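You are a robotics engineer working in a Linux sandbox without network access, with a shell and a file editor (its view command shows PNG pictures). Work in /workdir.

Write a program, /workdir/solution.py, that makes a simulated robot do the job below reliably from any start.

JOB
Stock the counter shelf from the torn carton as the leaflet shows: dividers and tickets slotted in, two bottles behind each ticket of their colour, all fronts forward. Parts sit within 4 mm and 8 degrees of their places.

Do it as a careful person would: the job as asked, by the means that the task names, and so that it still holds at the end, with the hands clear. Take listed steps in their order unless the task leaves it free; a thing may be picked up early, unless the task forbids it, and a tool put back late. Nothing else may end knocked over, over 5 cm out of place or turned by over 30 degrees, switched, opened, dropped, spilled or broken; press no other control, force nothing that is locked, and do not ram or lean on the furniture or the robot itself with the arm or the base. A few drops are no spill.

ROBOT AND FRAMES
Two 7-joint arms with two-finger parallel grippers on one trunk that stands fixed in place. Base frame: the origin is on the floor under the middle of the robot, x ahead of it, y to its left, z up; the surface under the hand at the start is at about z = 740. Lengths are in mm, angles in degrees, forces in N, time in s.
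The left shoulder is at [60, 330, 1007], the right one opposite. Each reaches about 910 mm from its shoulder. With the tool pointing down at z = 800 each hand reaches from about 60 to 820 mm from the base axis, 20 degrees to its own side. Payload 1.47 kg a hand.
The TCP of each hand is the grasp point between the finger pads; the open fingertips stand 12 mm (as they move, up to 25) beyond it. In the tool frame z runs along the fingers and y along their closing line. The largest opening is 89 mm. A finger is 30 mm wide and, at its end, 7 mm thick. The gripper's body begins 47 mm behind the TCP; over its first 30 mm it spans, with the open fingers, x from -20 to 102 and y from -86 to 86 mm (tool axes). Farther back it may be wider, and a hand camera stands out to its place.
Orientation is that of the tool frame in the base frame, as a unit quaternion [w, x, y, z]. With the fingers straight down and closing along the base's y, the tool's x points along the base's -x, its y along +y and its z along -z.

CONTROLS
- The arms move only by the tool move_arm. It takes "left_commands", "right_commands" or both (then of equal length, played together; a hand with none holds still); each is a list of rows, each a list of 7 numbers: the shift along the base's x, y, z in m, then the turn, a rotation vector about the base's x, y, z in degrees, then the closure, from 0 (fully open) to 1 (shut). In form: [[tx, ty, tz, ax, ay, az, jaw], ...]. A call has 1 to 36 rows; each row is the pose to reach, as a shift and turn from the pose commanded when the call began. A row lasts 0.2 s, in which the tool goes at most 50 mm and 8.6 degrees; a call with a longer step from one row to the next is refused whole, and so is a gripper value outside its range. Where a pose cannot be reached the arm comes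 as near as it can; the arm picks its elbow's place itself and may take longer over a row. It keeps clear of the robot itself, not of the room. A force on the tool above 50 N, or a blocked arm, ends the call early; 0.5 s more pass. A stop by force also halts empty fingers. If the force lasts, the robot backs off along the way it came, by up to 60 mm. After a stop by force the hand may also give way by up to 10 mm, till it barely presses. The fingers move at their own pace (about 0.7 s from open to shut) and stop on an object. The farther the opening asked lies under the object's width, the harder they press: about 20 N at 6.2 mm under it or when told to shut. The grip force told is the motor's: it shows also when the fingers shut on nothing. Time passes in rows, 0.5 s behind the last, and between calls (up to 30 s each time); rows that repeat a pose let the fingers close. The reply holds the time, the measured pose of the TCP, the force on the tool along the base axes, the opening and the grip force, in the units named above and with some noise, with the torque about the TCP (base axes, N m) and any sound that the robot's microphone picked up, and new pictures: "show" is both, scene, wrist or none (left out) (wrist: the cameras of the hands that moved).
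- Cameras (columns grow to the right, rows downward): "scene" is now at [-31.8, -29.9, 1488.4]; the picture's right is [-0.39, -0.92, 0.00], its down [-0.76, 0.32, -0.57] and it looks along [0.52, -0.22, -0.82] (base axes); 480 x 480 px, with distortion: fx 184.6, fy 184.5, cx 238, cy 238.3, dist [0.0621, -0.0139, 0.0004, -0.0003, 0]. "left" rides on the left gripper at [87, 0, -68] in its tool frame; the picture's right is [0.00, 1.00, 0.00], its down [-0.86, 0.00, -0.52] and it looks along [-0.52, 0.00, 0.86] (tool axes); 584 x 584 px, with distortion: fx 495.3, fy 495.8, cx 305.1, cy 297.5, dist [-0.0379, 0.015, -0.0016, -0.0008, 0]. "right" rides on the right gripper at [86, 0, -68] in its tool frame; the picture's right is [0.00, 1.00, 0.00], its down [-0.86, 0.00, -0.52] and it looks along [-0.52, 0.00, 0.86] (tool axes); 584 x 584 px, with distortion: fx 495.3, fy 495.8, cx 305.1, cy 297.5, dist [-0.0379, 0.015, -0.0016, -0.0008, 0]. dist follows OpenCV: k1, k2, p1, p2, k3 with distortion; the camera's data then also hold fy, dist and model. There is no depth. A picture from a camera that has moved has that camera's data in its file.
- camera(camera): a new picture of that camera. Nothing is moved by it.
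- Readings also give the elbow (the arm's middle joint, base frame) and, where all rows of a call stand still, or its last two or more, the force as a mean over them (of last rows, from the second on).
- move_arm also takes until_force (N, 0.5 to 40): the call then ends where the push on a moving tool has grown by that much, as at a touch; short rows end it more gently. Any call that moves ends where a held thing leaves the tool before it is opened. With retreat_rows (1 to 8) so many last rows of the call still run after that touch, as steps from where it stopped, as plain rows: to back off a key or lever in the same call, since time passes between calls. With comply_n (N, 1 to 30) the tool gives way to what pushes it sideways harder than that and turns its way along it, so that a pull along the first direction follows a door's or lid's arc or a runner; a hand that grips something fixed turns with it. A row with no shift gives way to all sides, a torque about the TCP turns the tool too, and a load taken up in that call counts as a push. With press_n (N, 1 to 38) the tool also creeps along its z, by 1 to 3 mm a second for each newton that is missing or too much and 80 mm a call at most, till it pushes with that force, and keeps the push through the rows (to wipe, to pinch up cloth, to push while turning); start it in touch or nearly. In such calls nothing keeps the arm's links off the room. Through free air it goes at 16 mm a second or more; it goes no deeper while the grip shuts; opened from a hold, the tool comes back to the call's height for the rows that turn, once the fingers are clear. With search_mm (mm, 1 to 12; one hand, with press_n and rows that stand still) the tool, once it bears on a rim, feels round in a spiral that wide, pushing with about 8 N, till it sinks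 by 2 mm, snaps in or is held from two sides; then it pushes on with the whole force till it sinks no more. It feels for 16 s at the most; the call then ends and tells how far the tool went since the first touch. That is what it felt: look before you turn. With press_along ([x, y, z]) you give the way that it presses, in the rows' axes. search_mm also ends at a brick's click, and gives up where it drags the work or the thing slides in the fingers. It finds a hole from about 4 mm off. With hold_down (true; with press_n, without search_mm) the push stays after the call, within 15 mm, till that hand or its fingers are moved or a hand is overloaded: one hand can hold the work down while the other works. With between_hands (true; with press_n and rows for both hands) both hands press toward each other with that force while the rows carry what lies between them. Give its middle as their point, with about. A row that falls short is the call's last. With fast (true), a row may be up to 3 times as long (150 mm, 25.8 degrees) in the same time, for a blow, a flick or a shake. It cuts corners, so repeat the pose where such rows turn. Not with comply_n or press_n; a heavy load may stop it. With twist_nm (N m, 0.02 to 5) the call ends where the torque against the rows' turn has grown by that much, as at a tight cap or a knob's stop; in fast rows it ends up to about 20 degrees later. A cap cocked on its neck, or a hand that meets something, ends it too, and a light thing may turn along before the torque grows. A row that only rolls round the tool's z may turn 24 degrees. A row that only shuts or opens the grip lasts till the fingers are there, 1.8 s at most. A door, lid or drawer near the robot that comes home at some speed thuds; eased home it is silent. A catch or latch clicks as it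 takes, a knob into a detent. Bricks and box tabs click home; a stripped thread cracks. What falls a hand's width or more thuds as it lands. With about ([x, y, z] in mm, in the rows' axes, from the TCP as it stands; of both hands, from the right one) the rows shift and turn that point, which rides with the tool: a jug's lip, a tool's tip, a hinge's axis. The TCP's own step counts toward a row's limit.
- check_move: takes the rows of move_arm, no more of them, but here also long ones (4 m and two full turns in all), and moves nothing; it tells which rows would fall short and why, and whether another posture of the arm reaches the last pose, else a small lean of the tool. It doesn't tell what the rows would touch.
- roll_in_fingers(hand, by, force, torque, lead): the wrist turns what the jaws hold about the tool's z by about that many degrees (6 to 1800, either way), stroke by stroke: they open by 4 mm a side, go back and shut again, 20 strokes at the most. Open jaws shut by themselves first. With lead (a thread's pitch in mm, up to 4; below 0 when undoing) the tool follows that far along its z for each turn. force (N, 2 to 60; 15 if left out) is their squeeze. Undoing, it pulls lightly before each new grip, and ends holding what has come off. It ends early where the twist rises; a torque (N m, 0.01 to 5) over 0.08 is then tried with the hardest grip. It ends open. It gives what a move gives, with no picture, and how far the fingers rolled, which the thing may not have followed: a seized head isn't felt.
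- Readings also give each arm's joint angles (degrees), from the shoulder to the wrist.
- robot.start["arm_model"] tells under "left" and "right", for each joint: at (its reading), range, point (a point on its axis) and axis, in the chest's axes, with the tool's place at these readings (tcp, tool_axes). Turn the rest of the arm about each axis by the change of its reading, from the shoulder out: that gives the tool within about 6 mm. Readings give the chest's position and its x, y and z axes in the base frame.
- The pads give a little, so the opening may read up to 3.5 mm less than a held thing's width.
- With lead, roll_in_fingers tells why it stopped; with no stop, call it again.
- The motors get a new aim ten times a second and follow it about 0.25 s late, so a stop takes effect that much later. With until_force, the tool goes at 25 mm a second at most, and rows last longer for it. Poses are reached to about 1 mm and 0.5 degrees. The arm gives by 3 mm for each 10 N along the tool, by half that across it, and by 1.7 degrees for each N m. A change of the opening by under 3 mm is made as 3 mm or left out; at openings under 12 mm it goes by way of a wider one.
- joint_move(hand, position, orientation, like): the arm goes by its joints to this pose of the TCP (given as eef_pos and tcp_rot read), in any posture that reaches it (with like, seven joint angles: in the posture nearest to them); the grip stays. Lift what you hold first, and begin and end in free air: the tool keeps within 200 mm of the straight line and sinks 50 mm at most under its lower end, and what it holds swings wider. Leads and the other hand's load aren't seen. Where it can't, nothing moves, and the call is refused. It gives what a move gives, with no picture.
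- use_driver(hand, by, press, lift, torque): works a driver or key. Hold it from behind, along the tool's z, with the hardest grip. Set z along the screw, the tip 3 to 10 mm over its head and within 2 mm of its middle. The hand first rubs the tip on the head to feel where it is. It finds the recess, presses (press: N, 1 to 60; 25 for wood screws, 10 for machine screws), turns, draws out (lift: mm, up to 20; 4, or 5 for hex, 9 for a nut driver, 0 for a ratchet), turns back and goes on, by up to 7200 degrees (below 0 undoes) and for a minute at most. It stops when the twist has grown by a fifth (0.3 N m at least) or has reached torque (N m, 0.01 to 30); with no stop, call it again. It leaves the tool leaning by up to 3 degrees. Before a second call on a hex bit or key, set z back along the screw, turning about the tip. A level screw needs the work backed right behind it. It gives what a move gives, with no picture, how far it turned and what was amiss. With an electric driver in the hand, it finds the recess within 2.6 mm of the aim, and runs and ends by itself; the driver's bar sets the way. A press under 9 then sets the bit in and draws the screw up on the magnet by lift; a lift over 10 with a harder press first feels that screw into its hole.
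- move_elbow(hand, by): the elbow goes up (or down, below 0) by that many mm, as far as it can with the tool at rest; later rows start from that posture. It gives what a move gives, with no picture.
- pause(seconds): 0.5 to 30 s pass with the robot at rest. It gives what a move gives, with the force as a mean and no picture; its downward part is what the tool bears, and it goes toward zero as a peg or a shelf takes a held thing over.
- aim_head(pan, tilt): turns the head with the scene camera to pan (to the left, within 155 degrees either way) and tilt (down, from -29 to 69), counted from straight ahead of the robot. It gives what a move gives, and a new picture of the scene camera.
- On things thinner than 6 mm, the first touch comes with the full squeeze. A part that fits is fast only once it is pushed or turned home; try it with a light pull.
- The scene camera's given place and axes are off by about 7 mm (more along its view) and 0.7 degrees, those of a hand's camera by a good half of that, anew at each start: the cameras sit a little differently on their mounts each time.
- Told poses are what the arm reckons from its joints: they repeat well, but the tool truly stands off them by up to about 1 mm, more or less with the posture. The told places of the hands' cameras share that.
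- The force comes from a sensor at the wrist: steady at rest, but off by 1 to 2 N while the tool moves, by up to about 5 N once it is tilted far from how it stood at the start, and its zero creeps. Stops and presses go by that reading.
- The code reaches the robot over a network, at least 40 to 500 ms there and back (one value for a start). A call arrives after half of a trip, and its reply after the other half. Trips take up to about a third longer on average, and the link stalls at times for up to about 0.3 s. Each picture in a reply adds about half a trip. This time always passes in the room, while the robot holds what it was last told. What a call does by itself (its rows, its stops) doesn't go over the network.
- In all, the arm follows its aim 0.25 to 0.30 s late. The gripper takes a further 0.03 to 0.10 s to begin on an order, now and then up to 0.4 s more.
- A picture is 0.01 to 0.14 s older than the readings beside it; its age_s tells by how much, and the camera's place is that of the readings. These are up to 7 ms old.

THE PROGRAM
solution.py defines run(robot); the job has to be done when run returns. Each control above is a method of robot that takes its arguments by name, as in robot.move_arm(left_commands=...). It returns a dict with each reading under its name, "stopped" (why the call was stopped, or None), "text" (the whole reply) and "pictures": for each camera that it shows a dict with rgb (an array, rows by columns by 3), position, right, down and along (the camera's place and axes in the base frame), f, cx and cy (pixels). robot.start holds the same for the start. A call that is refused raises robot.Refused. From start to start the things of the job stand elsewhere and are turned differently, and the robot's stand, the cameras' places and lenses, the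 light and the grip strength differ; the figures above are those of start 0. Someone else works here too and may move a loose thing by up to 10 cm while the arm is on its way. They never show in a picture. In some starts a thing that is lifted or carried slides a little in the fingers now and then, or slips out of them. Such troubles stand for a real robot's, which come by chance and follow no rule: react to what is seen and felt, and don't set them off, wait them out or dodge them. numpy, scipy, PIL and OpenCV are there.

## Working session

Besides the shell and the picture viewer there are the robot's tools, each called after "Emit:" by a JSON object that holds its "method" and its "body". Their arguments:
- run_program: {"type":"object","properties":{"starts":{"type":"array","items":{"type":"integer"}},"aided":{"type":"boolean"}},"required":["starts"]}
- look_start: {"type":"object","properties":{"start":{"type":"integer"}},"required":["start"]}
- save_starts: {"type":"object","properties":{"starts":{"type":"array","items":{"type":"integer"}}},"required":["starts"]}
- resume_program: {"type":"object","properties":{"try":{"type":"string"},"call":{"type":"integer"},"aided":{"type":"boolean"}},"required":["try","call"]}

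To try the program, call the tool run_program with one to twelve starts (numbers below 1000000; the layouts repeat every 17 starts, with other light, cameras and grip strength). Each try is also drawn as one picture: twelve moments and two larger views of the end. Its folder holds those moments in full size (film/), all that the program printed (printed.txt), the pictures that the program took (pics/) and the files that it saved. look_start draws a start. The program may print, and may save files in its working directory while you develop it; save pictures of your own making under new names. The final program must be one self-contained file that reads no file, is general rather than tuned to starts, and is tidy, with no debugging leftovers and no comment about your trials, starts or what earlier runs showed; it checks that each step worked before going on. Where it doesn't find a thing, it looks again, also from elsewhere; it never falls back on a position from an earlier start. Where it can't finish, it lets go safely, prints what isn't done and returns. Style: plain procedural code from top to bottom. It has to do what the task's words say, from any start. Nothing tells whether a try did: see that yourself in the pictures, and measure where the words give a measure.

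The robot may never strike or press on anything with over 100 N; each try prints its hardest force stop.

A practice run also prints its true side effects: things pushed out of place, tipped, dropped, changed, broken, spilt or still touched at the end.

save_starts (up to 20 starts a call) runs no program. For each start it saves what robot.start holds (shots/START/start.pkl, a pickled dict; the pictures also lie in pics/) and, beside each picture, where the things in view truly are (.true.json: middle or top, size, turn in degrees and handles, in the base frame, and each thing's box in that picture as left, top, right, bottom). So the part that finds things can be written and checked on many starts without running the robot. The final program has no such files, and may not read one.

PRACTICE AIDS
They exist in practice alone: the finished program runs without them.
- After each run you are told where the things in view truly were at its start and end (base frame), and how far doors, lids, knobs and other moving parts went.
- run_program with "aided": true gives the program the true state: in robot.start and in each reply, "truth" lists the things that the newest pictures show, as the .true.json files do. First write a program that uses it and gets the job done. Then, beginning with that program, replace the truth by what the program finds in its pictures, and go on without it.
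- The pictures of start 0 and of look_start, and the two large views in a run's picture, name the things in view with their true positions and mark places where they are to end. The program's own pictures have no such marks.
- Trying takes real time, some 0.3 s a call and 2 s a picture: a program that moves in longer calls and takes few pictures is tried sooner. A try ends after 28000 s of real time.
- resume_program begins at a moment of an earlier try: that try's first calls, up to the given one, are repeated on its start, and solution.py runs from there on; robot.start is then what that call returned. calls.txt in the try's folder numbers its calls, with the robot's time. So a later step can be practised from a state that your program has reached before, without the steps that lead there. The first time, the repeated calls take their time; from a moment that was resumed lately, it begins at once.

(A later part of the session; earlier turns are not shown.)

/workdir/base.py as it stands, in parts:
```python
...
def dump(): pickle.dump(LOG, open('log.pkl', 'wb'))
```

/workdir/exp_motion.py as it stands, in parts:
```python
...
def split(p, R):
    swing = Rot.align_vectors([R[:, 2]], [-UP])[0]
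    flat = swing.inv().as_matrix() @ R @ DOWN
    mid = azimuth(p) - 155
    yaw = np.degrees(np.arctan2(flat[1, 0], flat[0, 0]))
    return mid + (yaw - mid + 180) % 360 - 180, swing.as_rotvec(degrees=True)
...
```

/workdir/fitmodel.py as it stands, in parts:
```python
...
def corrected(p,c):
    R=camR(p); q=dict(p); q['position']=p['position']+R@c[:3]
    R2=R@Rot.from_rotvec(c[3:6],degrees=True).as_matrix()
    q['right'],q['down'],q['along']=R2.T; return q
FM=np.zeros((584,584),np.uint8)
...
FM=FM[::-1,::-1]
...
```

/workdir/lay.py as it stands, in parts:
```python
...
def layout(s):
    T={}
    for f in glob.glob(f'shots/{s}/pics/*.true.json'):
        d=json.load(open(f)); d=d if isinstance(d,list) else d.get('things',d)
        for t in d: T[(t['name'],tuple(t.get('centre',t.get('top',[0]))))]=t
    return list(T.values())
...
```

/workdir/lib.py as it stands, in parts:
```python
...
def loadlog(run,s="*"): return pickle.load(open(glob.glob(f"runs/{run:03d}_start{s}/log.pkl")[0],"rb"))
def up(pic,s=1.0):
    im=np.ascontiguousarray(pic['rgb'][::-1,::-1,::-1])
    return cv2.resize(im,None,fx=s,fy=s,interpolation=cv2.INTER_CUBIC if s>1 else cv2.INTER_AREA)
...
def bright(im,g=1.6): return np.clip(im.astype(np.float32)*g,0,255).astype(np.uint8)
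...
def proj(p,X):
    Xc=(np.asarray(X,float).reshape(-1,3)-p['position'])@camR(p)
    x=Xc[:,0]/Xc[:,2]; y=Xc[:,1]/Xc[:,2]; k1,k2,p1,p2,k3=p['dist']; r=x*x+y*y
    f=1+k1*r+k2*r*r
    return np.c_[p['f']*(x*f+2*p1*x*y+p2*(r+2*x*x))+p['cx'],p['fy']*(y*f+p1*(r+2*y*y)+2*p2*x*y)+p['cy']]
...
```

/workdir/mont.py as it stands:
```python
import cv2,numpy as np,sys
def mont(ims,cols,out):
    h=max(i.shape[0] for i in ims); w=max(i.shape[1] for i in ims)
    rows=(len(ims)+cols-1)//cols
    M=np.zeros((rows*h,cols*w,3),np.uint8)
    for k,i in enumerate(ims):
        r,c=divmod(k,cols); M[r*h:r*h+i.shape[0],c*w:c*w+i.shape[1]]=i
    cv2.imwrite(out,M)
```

View /workdir/v/a.png

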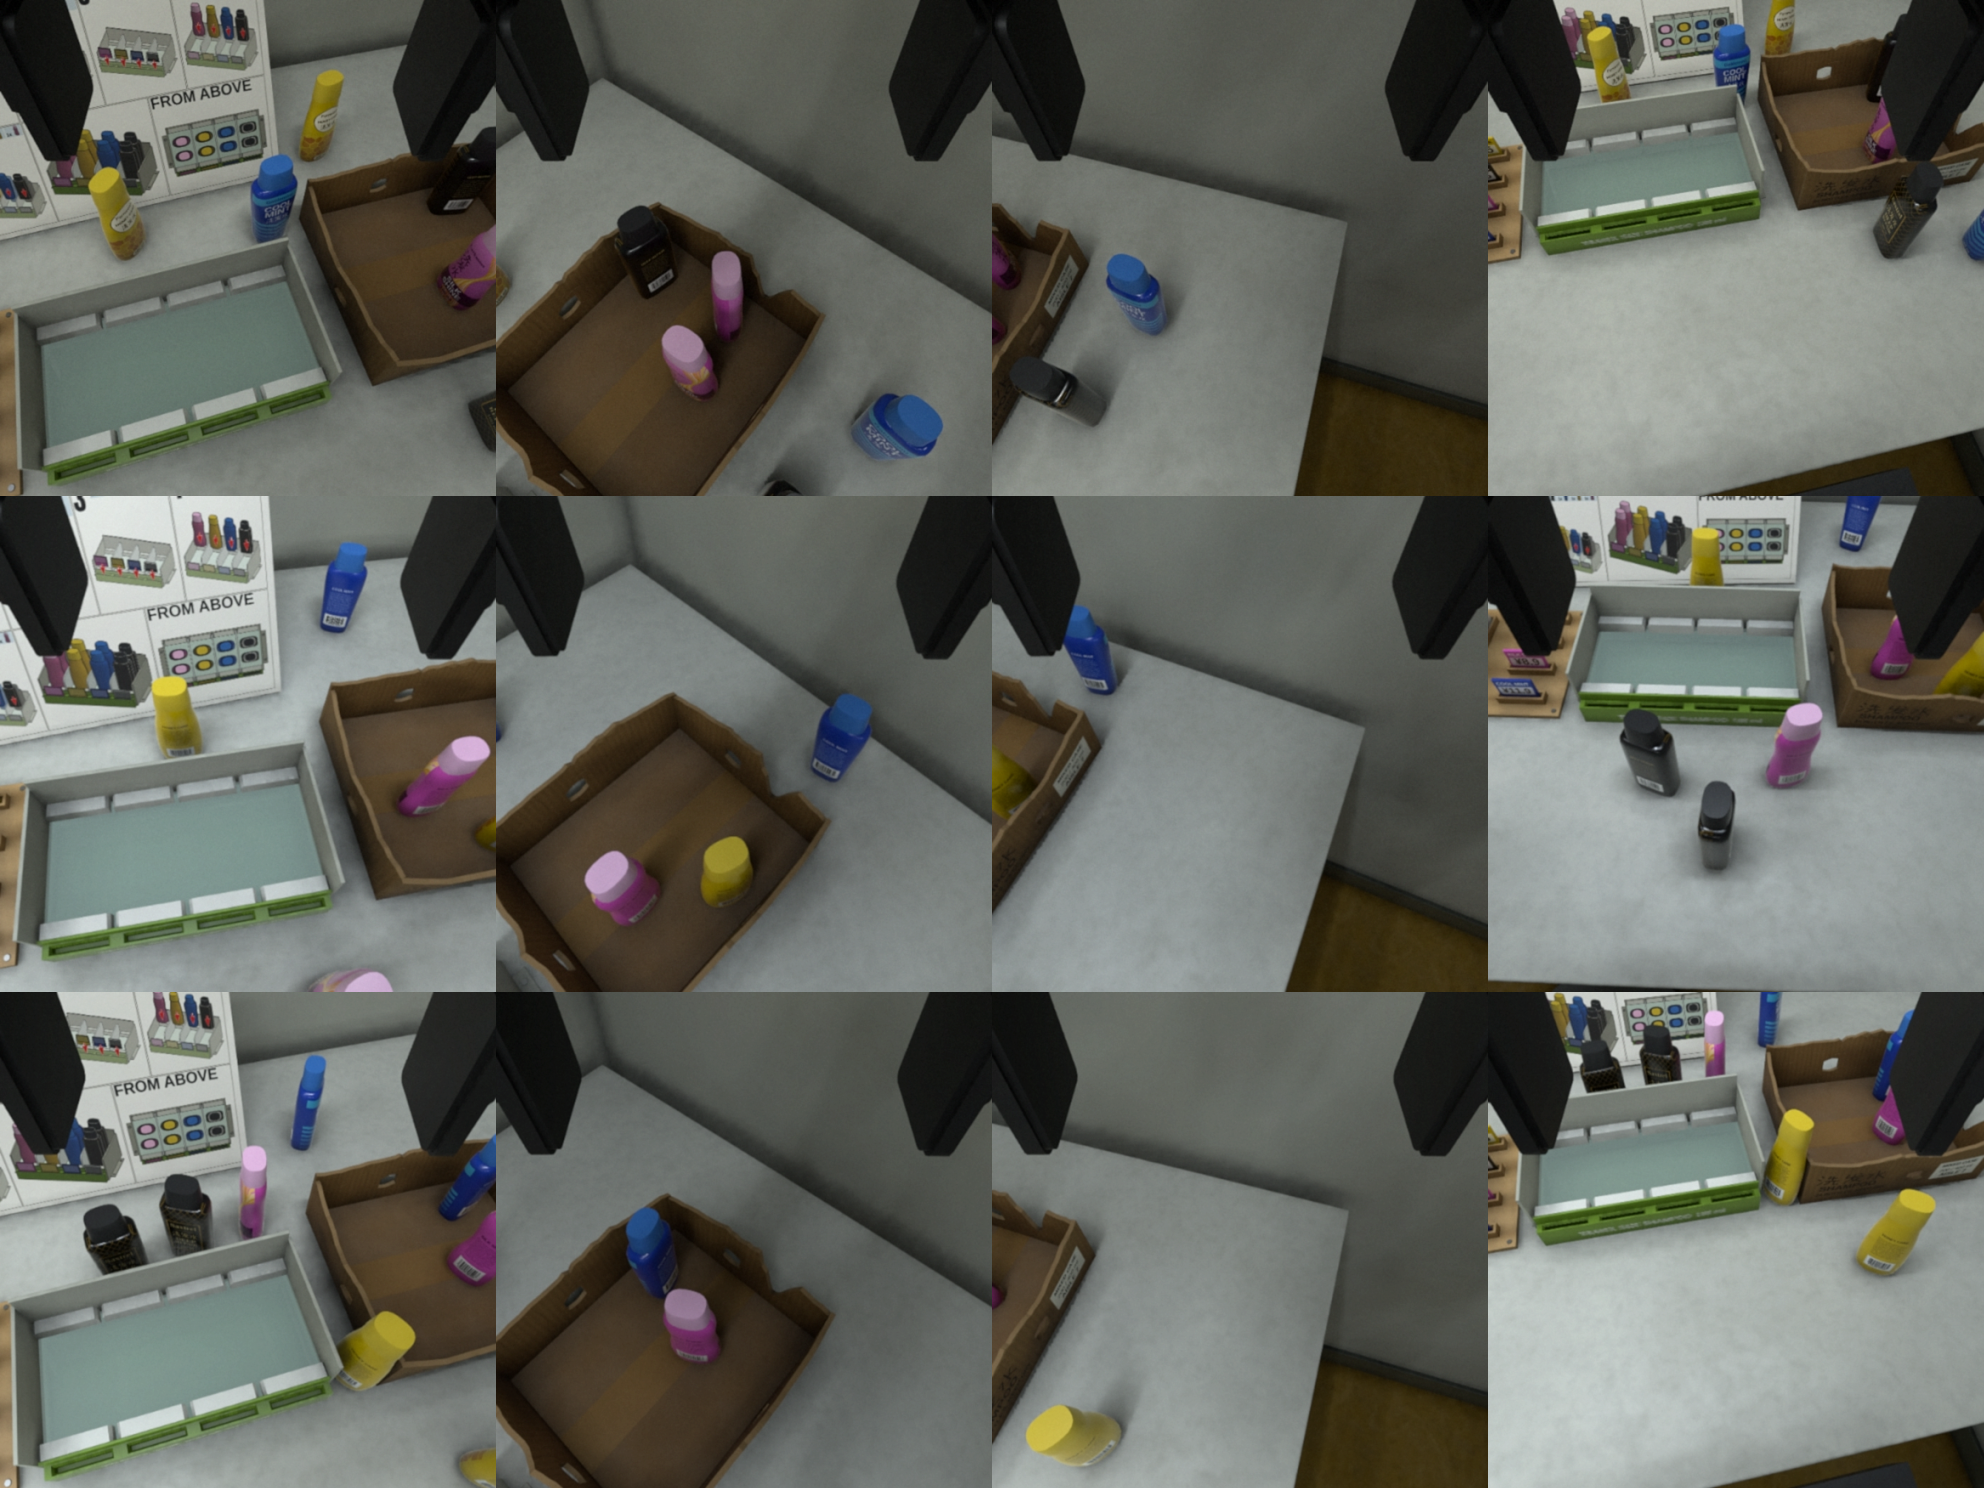

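```bash
cd /workdir && python3 -c "
from lib import *
L=loadlog(5,0); print(len(L)); d=pickle.load(open('cal5.pkl','rb')); print(type(d[0]),[type(x) for x in d[0]], d[0][1], d[14][1])
ims=[]
for b in range(4):
  for k in (0,1,2,3,4,6):
    e=L[6+8*b+k]; ims.append(bright(up(e['pictures']['right'])[80:480,130:430],1.4))
mont(ims,6,'v/a.png')
print(L[6]['pictures']['right']['position'],L[6]['truth'][:2])
"
```

```text
38
<class 'numpy.ndarray'> [<class 'numpy.float64'>, <class 'numpy.float64'>, <class 'numpy.float64'>, <class 'numpy.float64'>, <class 'numpy.float64'>, <class 'numpy.float64'>] -0.5507148205743125 -0.4299203877821297
[ 445.  -456.3  987. ] [{'name': 'shelf divider', 'centre': [635.0, 100.0, 777.0], 'size': [4.0, 133.0, 58.0], 'yaw': -90.0, 'tilt': 0, 'foot_top_z': [748.0, 806.0]}, {'name': 'shelf divider', 'centre': [635.0, 58.0, 777.0], 'size': [4.0, 133.0, 58.0], 'yaw': -90.0, 'tilt': 0, 'foot_top_z': [748.0, 806.0]}]
```

View /workdir/v/a.png

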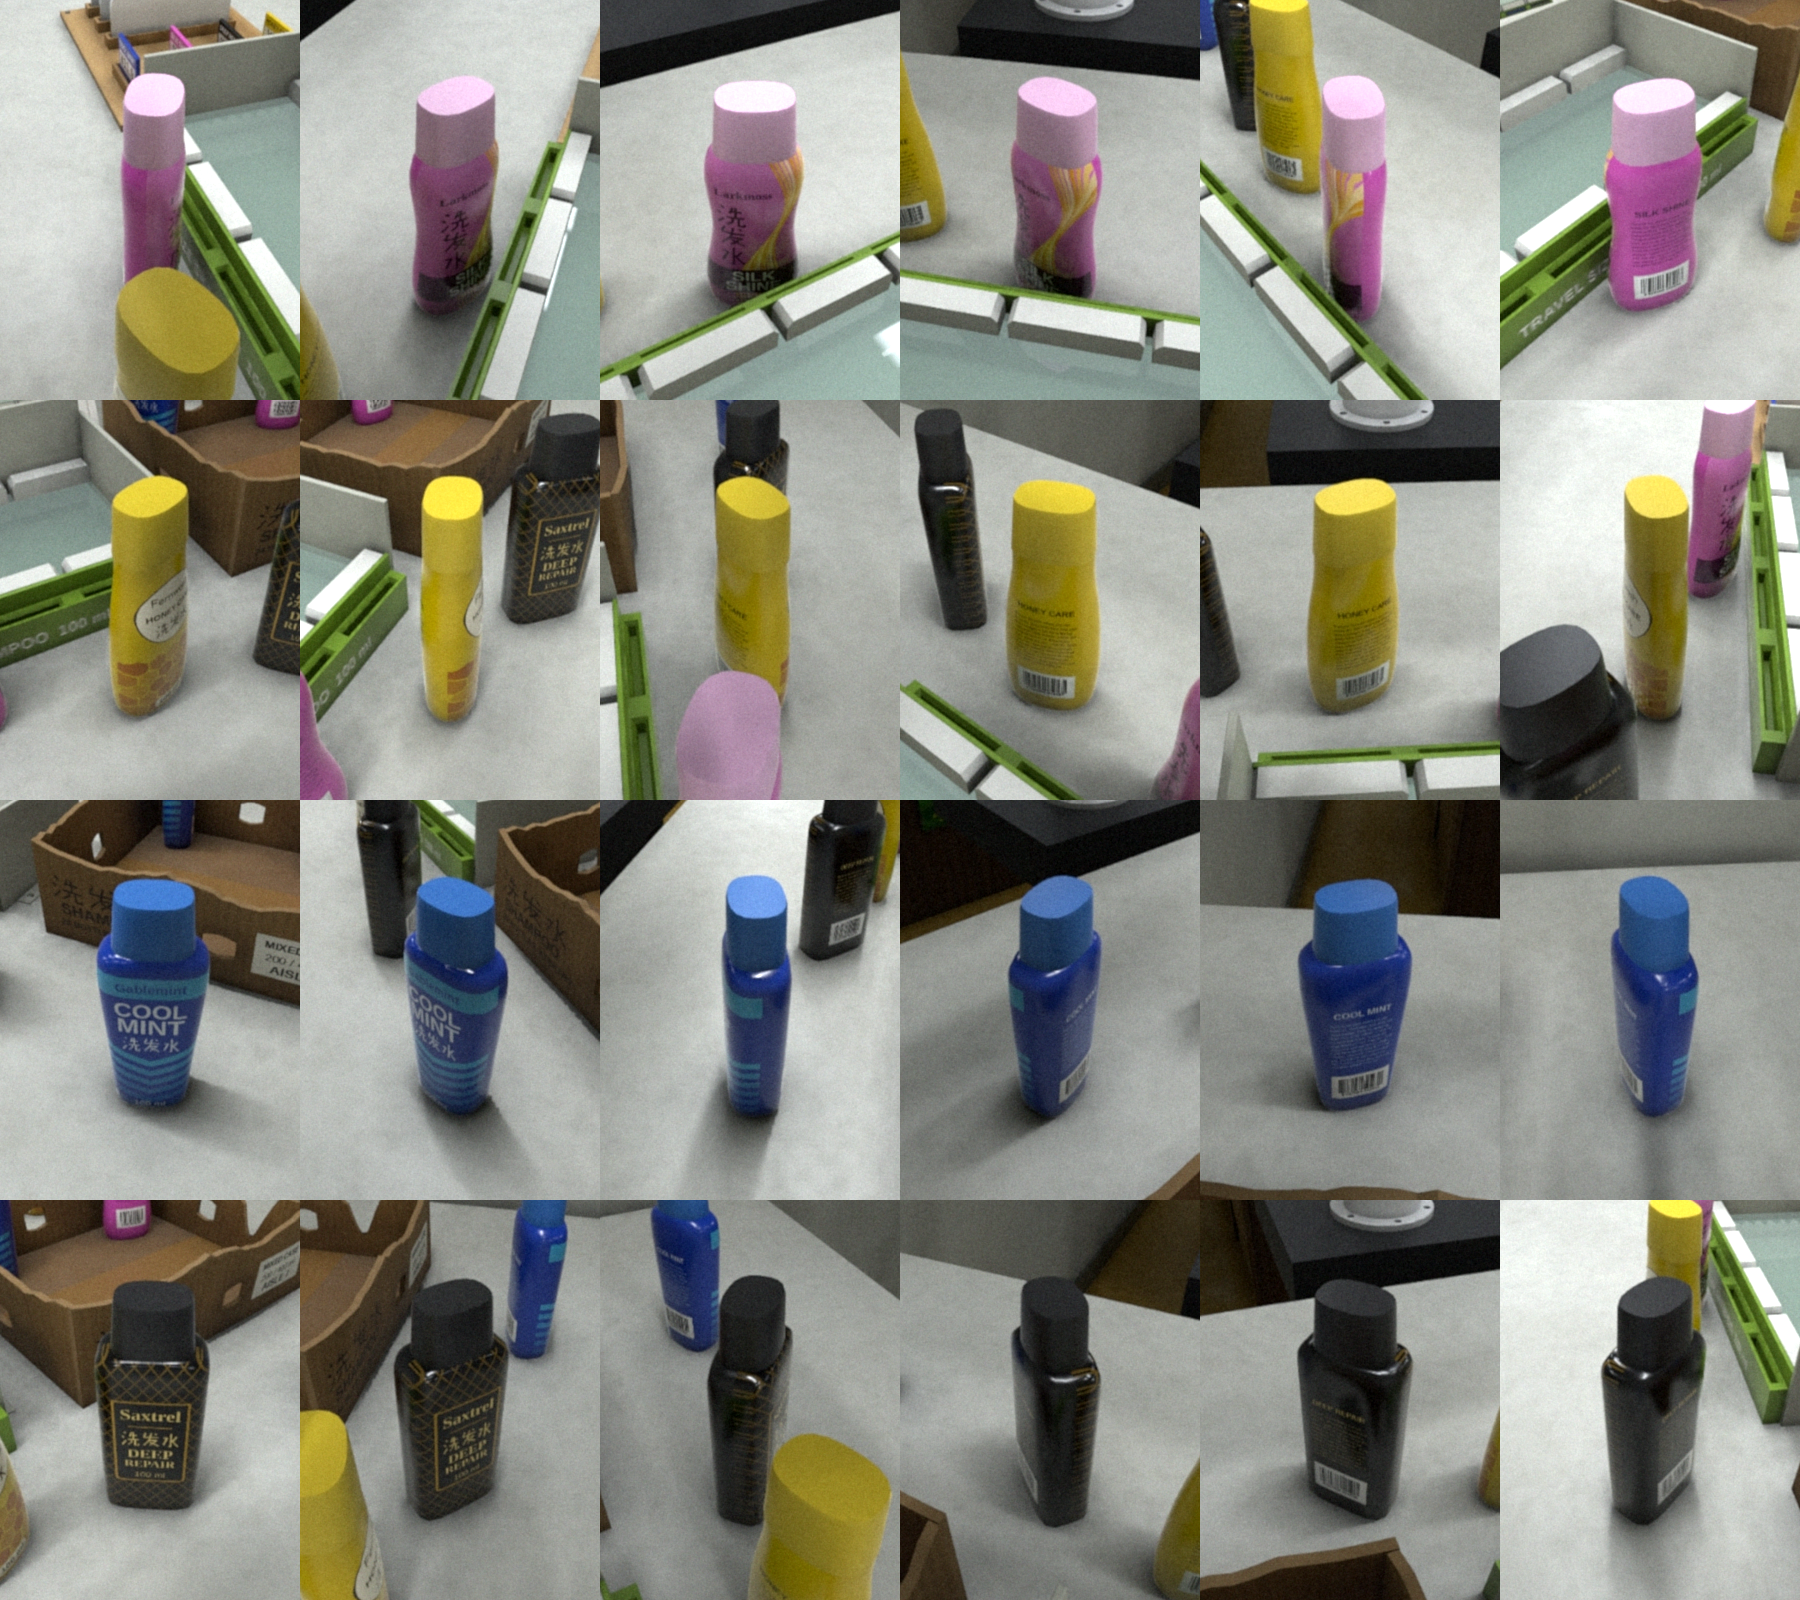

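```bash
cd /workdir && cat > shapefit.py <<'E'
from lib import *
from fitmodel import corrected, FM
from scipy.spatial.transform import Rotation as Rot
from scipy.optimize import least_squares
ZK=np.array([0,2.5,8,20,35,50,65,80,92,98,102,105.])
M=48
def mesh(v):
    n=len(ZK); a,b=v[:n],v[n:2*n]; e,zc,a0,b0,a1,b1,ec,h=v[2*n:2*n+8]
    z=np.r_[0,ZK*zc/105,zc+.01,h,h]; a=np.r_[0.01,a,a0,a1,0.01]; b=np.r_[0.01,b,b0,b1,0.01]; ex=np.r_[np.full(n+1,e),ec,ec,ec][:,None]
    t=(np.arange(M)+.5)*2*np.pi/M; c,s=np.cos(t),np.sin(t)
    r=(abs(c)**ex+abs(s)**ex)**(-1/ex)
    return np.stack([a[:,None]*r*c,b[:,None]*r*s,z[:,None]+0*r],-1)
def contour(V,c):
    W=np.roll(V,-1,1); N=np.cross(W[1:]-V[:-1],V[1:]-W[:-1]); f=((c-(V[1:]+V[:-1]+W[1:]+W[:-1])/4)*N).sum(-1)>0
    out=[]
    e=f[1:]!=f[:-1]; e[-1]=True; e[-2]|=f[-2]
    for i,j in zip(*np.where(e)): out.append((i+1,j,i+1,(j+1)%M,.5))
    for i,j in zip(*np.where(f!=np.roll(f,1,1))):
        L=abs(V[i+1,j,2]-V[i,j,2]); k=int(L/2.5+.5)
        out+=[(i,j,i+1,j,(q+.5)/k) for q in range(k)]
    return np.array(out)
def pts(V,C):
    I=C[:,:4].astype(int); A=V[I[:,0],I[:,1]];B=V[I[:,2],I[:,3]]
    return A+(B-A)*C[:,4:],B-A
def hidden(V,X,c):
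    d=c-X; d/=np.linalg.norm(d,axis=1)[:,None]; Q=X[:,None]+d[:,None]*np.arange(2,120,2)[None,:,None]
    z=V[1:-1,0,2]; a=np.interp(Q[...,2],z,V[1:-1,:,0].max(1),0,0)-.8; b=np.interp(Q[...,2],z,V[1:-1,:,1].max(1),0,0)-.8
    return ((a>0)&(abs(Q[...,0]/a)**2.5+abs(Q[...,1]/b)**2.5<1)).any(1)
cal=pickle.load(open('cal5.pkl','rb'))
sets={}
for s,cols in ((0,'pink yellow blue black'),(14,'yellow blue black')):
    L=loadlog(5,s)
    for b,col in enumerate(cols.split()):
        E=L[6+8*b:14+8*b]; pics=[corrected(e['pictures']['right'],cal[s][:6]) for e in E]
        cen=np.mean([p['position'] for p in pics],0)
        t=min([t for e in E for t in e['truth'] if 'shamp' in t['name']],key=lambda t:np.hypot(*(np.array(t['centre'])-cen)[:2]))
        sets.setdefault(col,[]).append((pics,np.r_[t['centre'][:2],t['foot_top_z'][0],t['yaw']]))
init=dict(pink=([20,23,25,26,25,23,24,26,25,23,21,19],2.6),yellow=([20,23,25,27,27,26,25,23,21,20,19,18],2.4),blue=([18,20,21,22,23,24,25,26,27,27,24,20],3),black=([24,26,27,27,27,27,27,27,27,26,24,20],4))
res_all={}; ims=[]
for col,SS in sets.items():
    v0=np.r_[init[col][0],[13,15]+[15.5]*8+[15,14],init[col][1],105,19.5,14.5,18,13.3,2.6,135]; v=v0.copy(); nv=len(v)
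    poses0=np.array([p for _,p in SS]); poses=poses0.copy(); views=[(k,p) for k,(P,_) in enumerate(SS) for p in P]; dv=np.zeros((len(views),3))
    for rng in (9,7,5,4,3,2,2):
        V=mesh(v); Ms=[]
        for j,(k,p) in enumerate(views):
            R=Rot.from_euler('z',poses[k,3],degrees=True).as_matrix(); o=poses[k,:3]+dv[j]; c=(p['position']-o)@R
            C=contour(V,c); X,T=pts(V,C); ok=~hidden(V,X,c); C,X,T=C[ok],X[ok],T[ok]; T/=np.linalg.norm(T,axis=1)[:,None]
            uv=proj(p,X@R.T+o); t=proj(p,(X+T)@R.T+o)-uv; t/=np.linalg.norm(t,axis=1)[:,None]; n=np.c_[-t[:,1],t[:,0]]
            im=cv2.GaussianBlur(p['rgb'].astype(np.float32),(0,0),.8); s=np.arange(-rng-1,rng+1.01,.5); pr=0
            for w in (-1.5,0,1.5):
                q=(uv[:,None]+s[None,:,None]*n[:,None]+w*t[:,None]).astype(np.float32); pr=pr+cv2.remap(im,q[...,0],q[...,1],cv2.INTER_LINEAR)/3
            G=np.linalg.norm(pr[:,2:]-pr[:,:-2],axis=2); s=s[1:-1]; pk=(G[:,1:-1]>=G[:,2:])&(G[:,1:-1]>G[:,:-2])
            sc=G[:,1:-1]*pk*np.exp(-.5*(s[1:-1]/(rng*.7))**2); m=sc.argmax(1)+1; r=np.arange(len(m)); g=(sc.max(1)>0)&(G[r,m]>4)
            off=s[m]+.25*(G[r,m-1]-G[r,m+1])/(G[r,m-1]-2*G[r,m]+G[r,m+1]-1e-9)
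            Ms.append((C[g],(uv+off[:,None]*n)[g],n[g]))
        def res(x):
            V=mesh(x[:nv]); P=x[nv:nv+poses.size].reshape(-1,4); D=x[nv+poses.size:].reshape(-1,3); out=[]
            for (k,p),(C,m,n),d in zip(views,Ms,D):
                R=Rot.from_euler('z',P[k,3],degrees=True).as_matrix()
                out.append(((proj(p,pts(V,C)[0]@R.T+P[k,:3]+d)-m)*n).sum(1))
            n=len(ZK)
            return np.concatenate(out+[D.ravel()*2,(x[:nv]-v0)*.15,np.diff(x[2:n-2],2)*.3,np.diff(x[n+2:2*n-2],2)*.5,[(x[nv-1]-135)*2]])
        f=least_squares(res,np.r_[v,poses.ravel(),dv.ravel()],loss='soft_l1' if rng>3 else 'cauchy',f_scale=max(.6,rng/4),max_nfev=8)
        v=f.x[:nv]; poses=f.x[nv:nv+poses.size].reshape(-1,4); dv=f.x[nv+poses.size:].reshape(-1,3)
    n=len(ZK); print(col,np.median(abs(f.fun)).round(2),'\n',v[:n].round(1),'\n',v[n:2*n].round(1),'\n',v[2*n:].round(2),(poses-poses0).round(1).tolist())
    res_all[col]=v
    for j in (0,1,2,3,4,6):
        k,p=views[j]; R=Rot.from_euler('z',poses[k,3],degrees=True).as_matrix(); im=bright(up(p,2),1.4)
        for u in ((583-proj(p,pts(mesh(v),Ms[j][0])[0]@R.T+poses[k,:3]+dv[j]))+.5)*2-.5: cv2.circle(im,tuple(np.round(u).astype(int).tolist()),1,(0,0,255),-1)
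        ims.append(im[290:830,430:700])
mont(ims,8,'v/a.png'); pickle.dump(res_all,open('shapes.pkl','wb'))
E
time python3 shapefit.py
```

```text
pink 0.29 
 [22.5 23.7 25.1 26.3 24.4 21.9 21.6 23.  23.8 22.7 21.4 20.2] 
 [13.4 14.7 13.8 15.  14.9 14.6 14.4 15.2 14.9 14.6 14.  13.7] 
 [  2.42 110.04  19.4   13.51  16.99  12.2    2.67 135.99] [[-0.3, 0.8, -0.4, 0.2]]
yellow 0.3 
 [20.  24.1 24.4 26.  26.4 25.6 24.3 21.7 19.7 19.4 19.4 19.9] 
 [13.  15.2 14.6 14.9 15.4 15.5 15.6 15.  14.3 13.8 13.6 14.1] 
 [  2.15 109.28  19.38  13.5   17.04  12.23   2.64 135.45] [[-0.2, 1.2, -0.2, -0.3], [0.9, -0.3, -1.7, -1.2]]
blue 0.25 
 [19.7 20.  20.3 21.8 22.8 24.  25.3 26.4 26.6 26.4 24.3 19.6] 
 [14.6 14.9 15.4 14.8 15.4 15.6 15.5 15.7 15.4 15.2 14.4 13.8] 
 [  3.14 108.83  19.58  13.75  17.06  12.23   2.61 134.5 ] [[0.0, 0.8, 0.8, -0.3], [1.1, 0.3, -0.7, 0.1]]
black 0.28 
 [24.5 26.  26.3 26.5 26.7 26.6 26.7 26.8 26.7 26.7 25.8 23.4] 
 [13.7 15.3 15.  14.9 15.  15.4 15.3 15.4 15.6 15.5 15.  14.3] 
 [  4.34 109.87  20.27  13.15  16.96  12.16   2.62 137.19] [[0.1, 0.4, -2.0, 0.2], [0.3, -0.5, -3.0, -0.6]]
real	0m27.577s
user	0m44.376s
sys	0m0.431s
```

View /workdir/v/a.png

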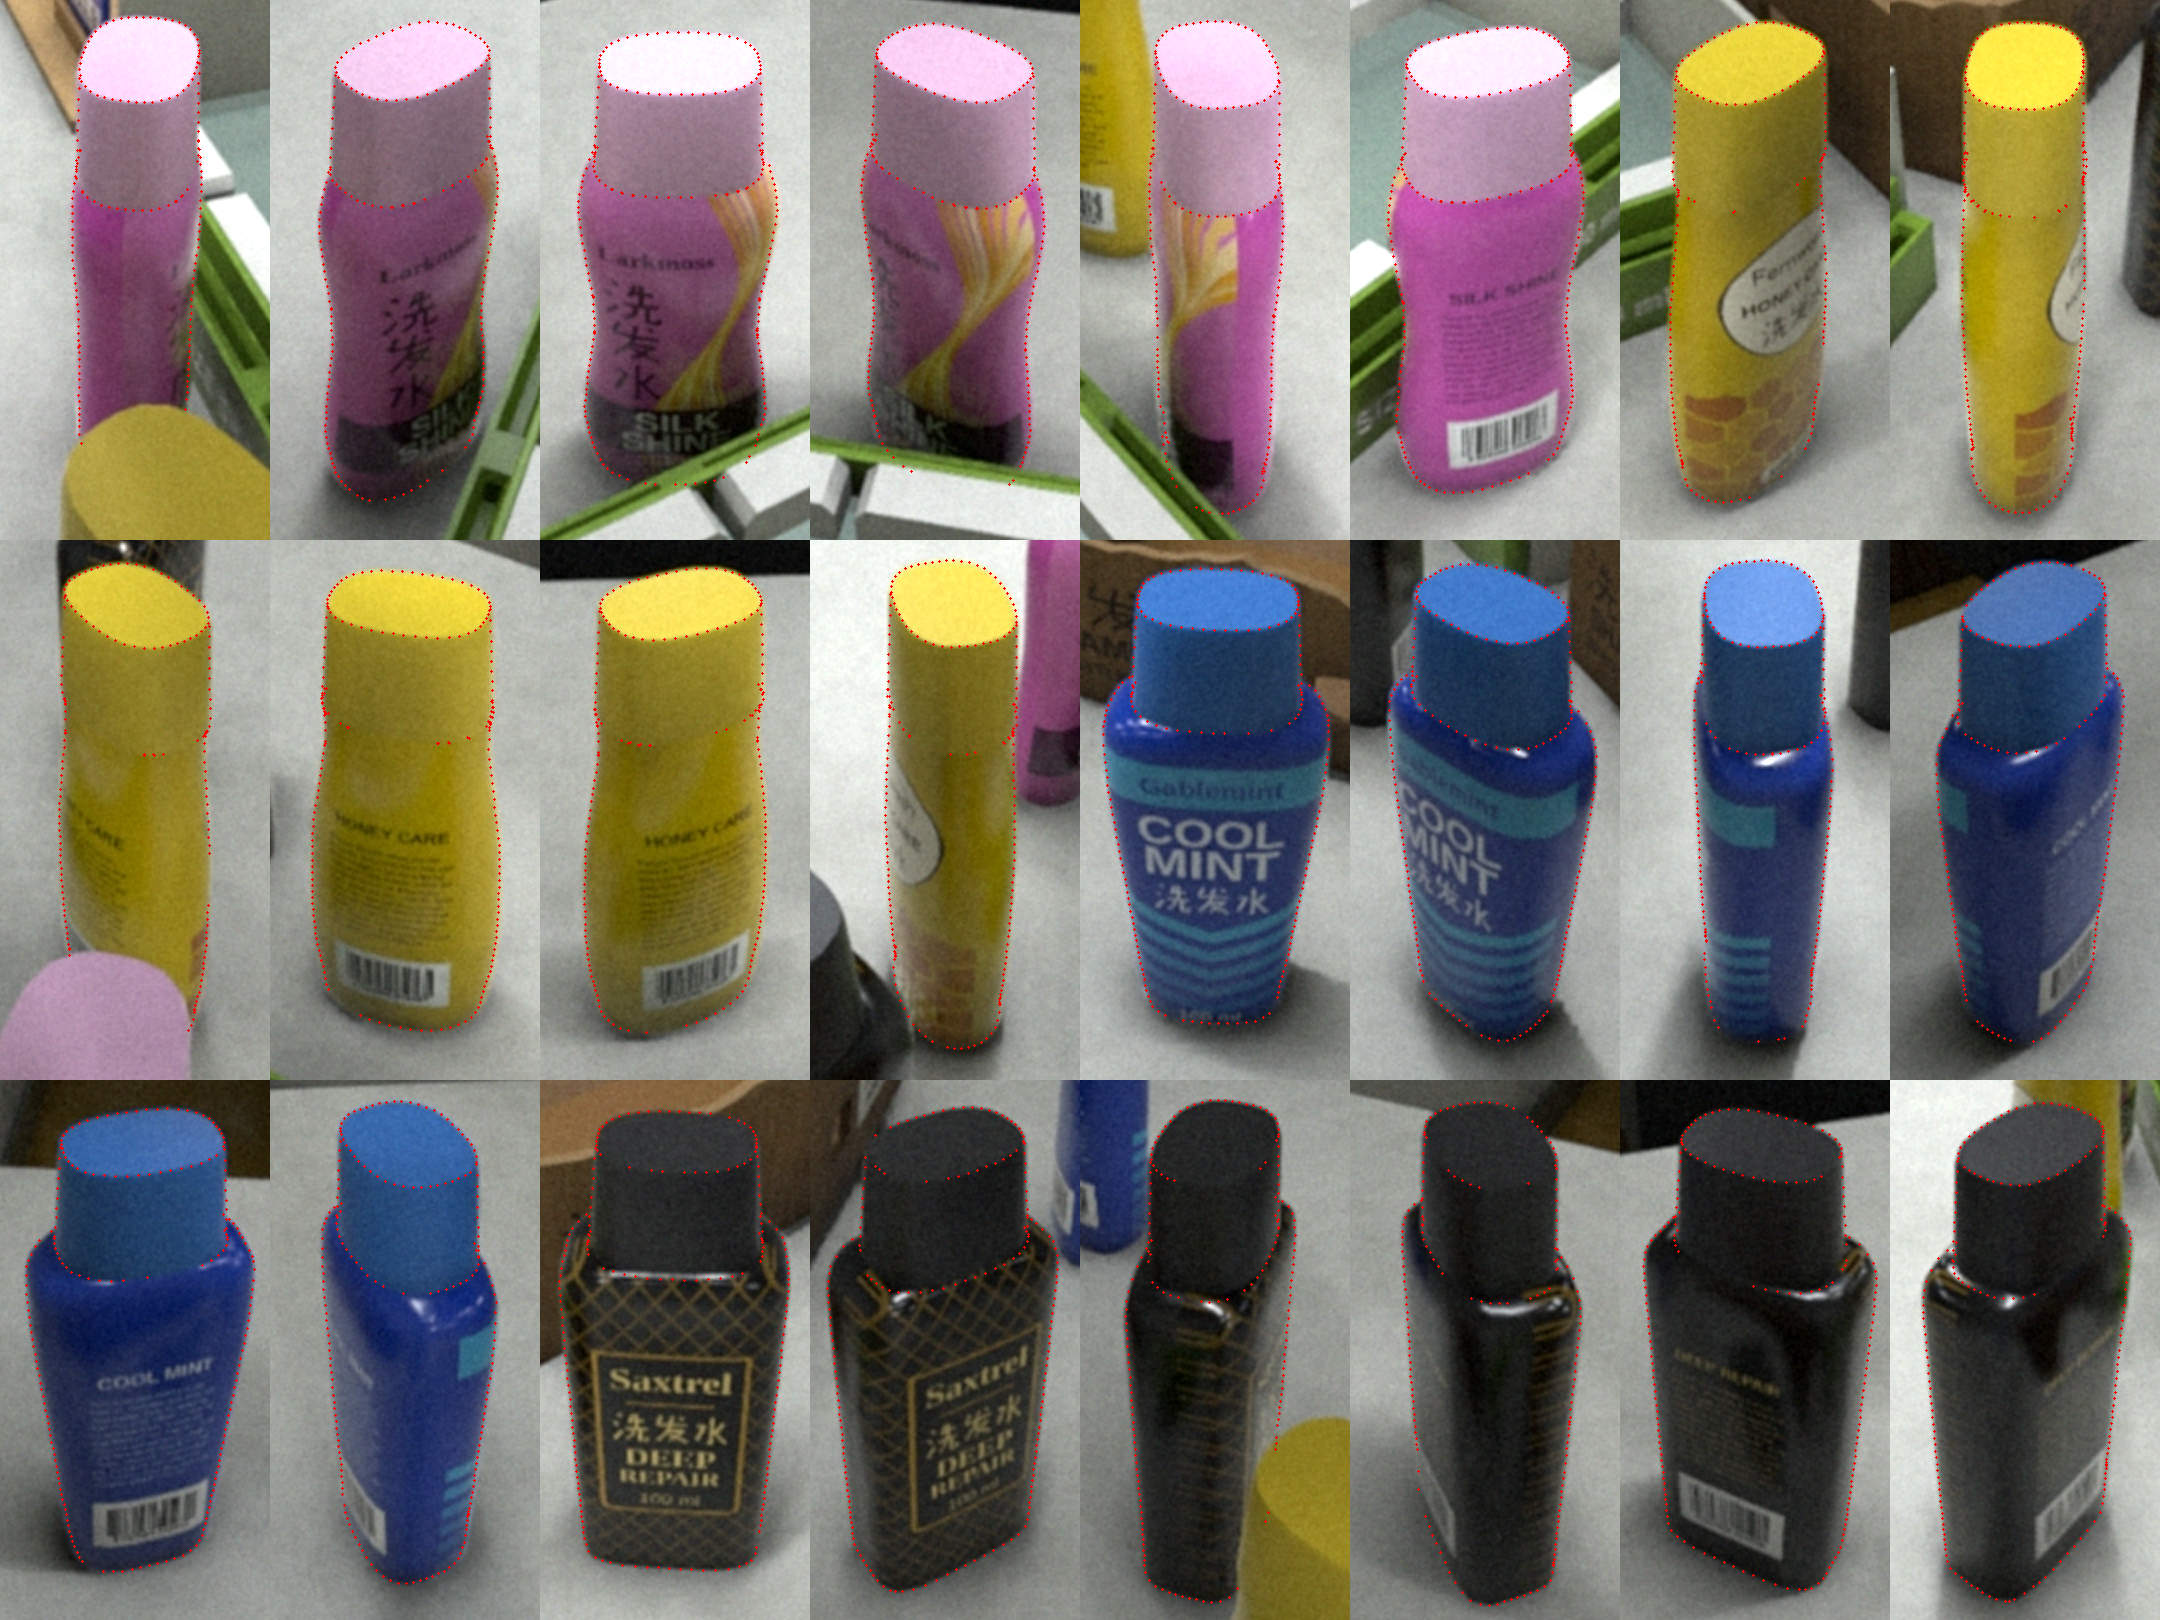

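```bash
cd /workdir && python3 -c "
import pickle,numpy as np
from lay import layout
for s in range(17):
    d=pickle.load(open(f'shots/{s}/start.pkl','rb'))
    L=layout(s); r=max([t['centre'] for t in L if 'divider' in t['name']],key=lambda c:c[1])
    print(s,(r[0]-20,r[1]-400),np.round(d['right_eef_pos']),np.round(d['right_joint angles']).astype(int),np.round(d['left_eef_pos']),np.round(d['left_joint angles']).astype(int),d['chest position'],d['chest axes'][0][1])
"; grep -h "^  t" runs/008_start3/printed.txt | sed -n '1,60p' | awk 'NR%4==1' | sed -E 's/err.* j\[/j[/' | cut -c1-110
```

```text
0 (615.0, -300.0) [ 468. -270. 1026.] [  88  -36  -62  119  -32   82 -144] [ 381.   90. 1126.] [  49  -14  -10  106   -2   88 -141] [-0.0, -0.1, 1006.9] 0.0004
1 (565.0, -250.0) [ 402. -228. 1091.] [  78  -36  -43  118  -24   90 -139] [ 359.  156. 1091.] [  61  -28  -23  121  -11   86 -139] [0.0, 0.1, 1006.9] 0.0004
2 (615.0, -300.0) [ 412. -210. 1073.] [  79  -33  -45  119  -23   86 -139] [ 378.  103. 1072.] [  39  -17   -3  117   -1   80 -144] [-0.0, 0.1, 1007.1] 0.0004
3 (565.0, -250.0) [ 334. -205. 1118.] [  63  -38  -25  122  -15   94 -138] [ 365.  142. 1078.] [  61  -26  -23  121  -10   83 -138] [0.2, 0.1, 1007.0] 0.0004
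4 (565.0, -200.0) [ 446. -123. 1057.] [  45   -8  -16  111   -2   77 -150] [ 346.  183. 1127.] [  64  -33  -25  117  -13   93 -138] [0.0, -0.1, 1007.1] 0.0
5 (565.0, -250.0) [ 426. -180. 1065.] [  83  -27  -48  117  -20   83 -139] [ 366.  138. 1098.] [  61  -25  -22  117   -9   86 -139] [-0.0, -0.1, 1007.0] 0.0004
6 (565.0, -250.0) [ 420. -193. 1041.] [  82  -31  -49  122  -23   80 -138] [ 366.  140. 1129.] [  60  -24  -21  112   -8   91 -140] [0.0, 0.2, 1006.9] 0.0004
7 (615.0, -150.0) [ 452. -101. 1025.] [  30   -5    0  112    0   72 -150] [ 350.  177. 1126.] [  64  -32  -24  116  -13   93 -138] [-0.1, 0.0, 1007.0] 0.0
8 (615.0, -250.0) [ 354. -167. 1121.] [  65  -30  -25  116  -12   91 -138] [ 365.  143. 1097.] [  61  -26  -23  118  -10   86 -139] [0.1, 0.1, 1007.1] 0.0
9 (615.0, -250.0) [ 428. -176. 1027.] [  82  -26  -50  122  -20   76 -140] [ 418.  199. 1068.] [  38  -20  -15  120   -5   80 -155] [0.1, 0.0, 1007.0] 0.0004
10 (615.0, -300.0) [ 331. -209. 1130.] [  65  -39  -25  120  -16   96 -137] [ 372.  124. 1074.] [  57  -22  -19  120   -7   81 -140] [-0.0, 0.2, 1006.9] 0.0004
11 (565.0, -250.0) [ 350. -174. 1104.] [  62  -32  -24  121  -12   89 -139] [ 419.  196. 1034.] [  39  -19  -16  125   -5   74 -155] [-0.1, -0.1, 1007.1] 0.0
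12 (565.0, -250.0) [ 360. -154. 1125.] [  65  -27  -25  114  -11   91 -138] [ 441.  142. 1045.] [  74  -15  -42  115  -10   76 -145] [-0.0, 0.2, 1007.1] 0.0
13 (565.0, -200.0) [ 421. -194. 1086.] [  81  -29  -46  115  -21   87 -140] [ 418.  198. 1058.] [  38  -20  -15  121   -5   78 -155] [-0.2, -0.1, 1006.9] 0.0004
14 (565.0, -250.0) [ 360. -155. 1105.] [  65  -28  -26  118  -12   88 -137] [ 358.  158. 1121.] [  53  -26  -17  115   -7   90 -142] [0.1, 0.2, 1006.7] 0.0
15 (565.0, -250.0) [ 406. -224. 1098.] [  78  -35  -43  116  -23   91 -139] [ 357.  160. 1090.] [  61  -29  -24  122  -11   86 -138] [0.0, 0.0, 1006.9] 0.0004
16 (565.0, -300.0) [ 413. -284. 1090.] [  85  -48  -49  117  -34   97 -138] [ 434.  161. 1054.] [  40  -14  -14  117   -3   77 -153] [-0.1, 0.1, 1007.2] 0.0004
  t5.3 [ 515. -300. 1140.] j[60, -4, -54, 91, -4, 91, -157] el1301.8  
  t22.5 [ 817.4 -509.   913.8] j[-4, 58, -27, 48, 40, 60, -47] el1121.9  
  t36.1 [419.6 166.3 851.3] j[58, 25, -6, 111, 29, 28, -54] el1252.0  
  t47.7 [585.  66. 866.] j[54, 46, -26, 71, 20, 68, 27] el1177.2  
  t58.5 [ 565. -320.  837.] j[36, 20, -37, 118, 17, 46, -11] el1267.0  
  t71.0 [585. 108. 866.] j[53, 52, -25, 59, 21, 72, 31] el1148.0  
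  t81.8 [ 565. -250.  837.] j[42, 21, -35, 117, 16, 47, -2] el1265.0  
  t94.8 [584.6 150.  866. ] j[54, 58, -25, 50, 21, 72, 35] el1122.9  
  t105.1 [ 564.6 -180.   837. ] j[48, 22, -33, 116, 16, 45, 5] el1262.0  
  t118.1 [560.  -22.  870.5] j[47, 29, -18, 95, 10, 57, -65] el1238.9  
  t127.5 [ 488.5 -145.   832.5] j[44, 12, -21, 128, 6, 42, -71] el1284.2  
  t138.1 [660.  -22.  870.5] j[37, 49, -17, 63, 13, 70, -69] el1162.9  
  t148.0 [ 488.5 -215.   832.5] j[40, 8, -25, 133, 5, 40, -79] el1291.1  
  t158.6 [510.  -22.  870.5] j[50, 21, -17, 107, 8, 53, -61] el1263.0  
  t168.9 [ 488.5 -285.   832.5] j[34, 6, -28, 135, 4, 40, -87] el1294.1  
```

```bash
cd /workdir && df -h . | tail -1; du -sh runs; ls runs/007_start1 | head; grep -n "top - UP" runs/007_start1/solution.py 2>/dev/null | cut -c1-150; cat f3.py | head -30; python3 -c "
from lib import *
L=loadlog(4,2)
for i,e in enumerate(L[20:],20): print(i,list(e.get('pictures',{})),e['right_gripper_width'],e['right_eef_pos'],e['right_tcp_rot'])
"
```

```text
/dev/vda        252G  2.5G   79G   4% /
1.1G	runs
calls.txt
film
film.png
log.pkl
pics
printed.txt
solution.py
135:            pick = leaned(top - UP * 12, 10, best, -1) or leaned(top - UP * 12, 10, az - 180, -1)
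144:        pick = leaned(top - UP * 12, 12, -180, -1)
149:        pick = leaned(top - UP * 3, 16.5, -90, -1)
from fitmodel import *
P,_,_=pickle.load(open('m4b.pkl','rb'))
cal={}
for s,(sx,sy) in {0:(615,-300),14:(565,-250),8:(615,-250)}.items():
    L=loadlog(5,s); pics=[L[i]['pictures']['right'] for i in range(1,6)]
    Q=dict(P); Q.update(sx=sx,sy=sy,rx=sx+20,ry=sy+300,z0=740,syaw=0,ryaw=0)
    Q,c,dv=fit(pics,Q,['sx','sy','rx','ry','z0'],np.zeros(6),(12,8,6,4,3,2,2),False)
    print(s,{k:round(float(Q[k]),2) for k in ['sx','sy','rx','ry','z0']},c.round(2),abs(dv).max().round(1)); cal[s]=c
pickle.dump(cal,open('cal5.pkl','wb'))
# fingers
from scipy.spatial.transform import Rotation as Rot
L=loadlog(4); out=[]
for i in (27,33,35,37):
    r=L[i]; p=L[i+1]['pictures']['left']; q=r['right_tcp_rot']; R=Rot.from_quat(q[1:]+q[:1]).as_matrix()
    yy,zz=np.meshgrid(np.arange(-90,90,.25),np.arange(-80,35,.25))
    X=np.stack([0*yy+12,-yy,zz],-1).reshape(-1,3)@R.T+r['right_eef_pos']
    uv=proj(p,X).reshape(*yy.shape,2).astype(np.float32)
    im=bright(cv2.remap(p['rgb'][...,::-1].copy(),uv[...,0],uv[...,1],cv2.INTER_CUBIC),2.5)
    for z in range(-80,35,20): cv2.line(im,(0,(z+80)*4),(720,(z+80)*4),(0,0,255),1); cv2.putText(im,str(z),(2,(z+80)*4+12),0,.5,(0,255,255),1)
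    for y in range(-80,81,20): cv2.line(im,((y+90)*4,0),((y+90)*4,460),(0,0,255),1)
    cv2.putText(im,str(r['right_gripper_width']),(600,440),0,.8,(0,255,255),2)
    out.append(im)
mont(out,2,'v/a.png')
20 ['right'] 88.9 [620.4, -48.3, 857.7] [-0.152, 0.691, -0.69, -0.152]
21 [] 88.9 [450.3, -200.3, 1050.1] [0.0, 1.0, -0.001, -0.003]
22 [] 88.9 [450.2, -200.3, 999.9] [-0.001, 0.709, 0.705, -0.001]
23 [] 88.9 [450.1, -200.2, 1000.1] [-0.001, 0.71, 0.705, -0.001]
24 [] 88.9 [450.5, -100.0, 979.8] [0.0, 0.003, 1.0, -0.001]
25 [] 88.9 [450.3, -99.7, 980.3] [0.002, 0.501, 0.866, 0.0]
26 ['left'] 88.9 [450.4, -99.8, 980.2] [0.002, 0.502, 0.865, -0.001]
27 ['right'] 88.9 [450.4, -99.7, 980.2] [0.002, 0.502, 0.865, -0.001]Traceback (most recent call last):
  File "<string>", line 4, in <module>
    for i,e in enumerate(L[20:],20): print(i,list(e.get('pictures',{})),e['right_gripper_width'],e['right_eef_pos'],e['right_tcp_rot'])
                                                                        ~^^^^^^^^^^^^^^^^^^^^^^^
KeyError: 'right_gripper_width'
```

```bash
cd /workdir && sed -n '/^# fingers/,$p' f3.py > /tmp/f4.py && sed -i '1i from fitmodel import *' /tmp/f4.py && PYTHONPATH=. python3 /tmp/f4.py; sed -n '150,165p' runs/007_start1/solution.py | cut -c1-160
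```

```text
        drop = (shelf + [-76.5, y, 59] + pick[0] - top, pick[1])
        if not transfer(robot, 'ticket', pick, drop, 22, 14, pick[0][2] + 110, 43, 3, 24): pass
    for b, (x, y) in zip(B, [(x, y) for x in (22.5, -22.5) for y in (105, 35, -35, -105)]):
        c = np.array(b['centre']); top = c + UP * 67.5; az = azimuth(c)
        travel(robot, (top + UP * 90, tool(az - 150)), show='wrist')
        t = near('shampoo', c)
        if np.linalg.norm(np.array(t['centre']) - c) > 3: print('MOVED', c, t)
        if t['tilt'] > 20: continue
        b = t; top = np.array(b['centre']) + UP * 67.5
        yaw = az - 245 + (b['yaw'] - az + 245) % 180
        put = -90 if round(yaw - b['yaw']) % 360 == 0 else -270
        pick = (top + UP * 2, tool(yaw)); drop = (shelf + [x, y, 167], tool(put))
        if not transfer(robot, 'shampoo', pick, drop, 50, 33, 1060, 135, 3, 12): pass
    travel(robot, (shelf + [-50, 0, 330], tool(0, 0)), opening=89, show='wrist')
    dump()
def dump(): pickle.dump(LOG, open('log.pkl', 'wb')); print('\n' * 3000)Traceback (most recent call last):
  File "/tmp/f4.py", line 1, in <module>
    from fitmodel import *
  File "/workdir/fitmodel.py", line 1, in <module>
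    from lib import *
  File "/workdir/lib.py", line 1, in <module>
    import numpy as np, cv2, pickle, json, glob
ModuleNotFoundError: No module named 'cv2'
```

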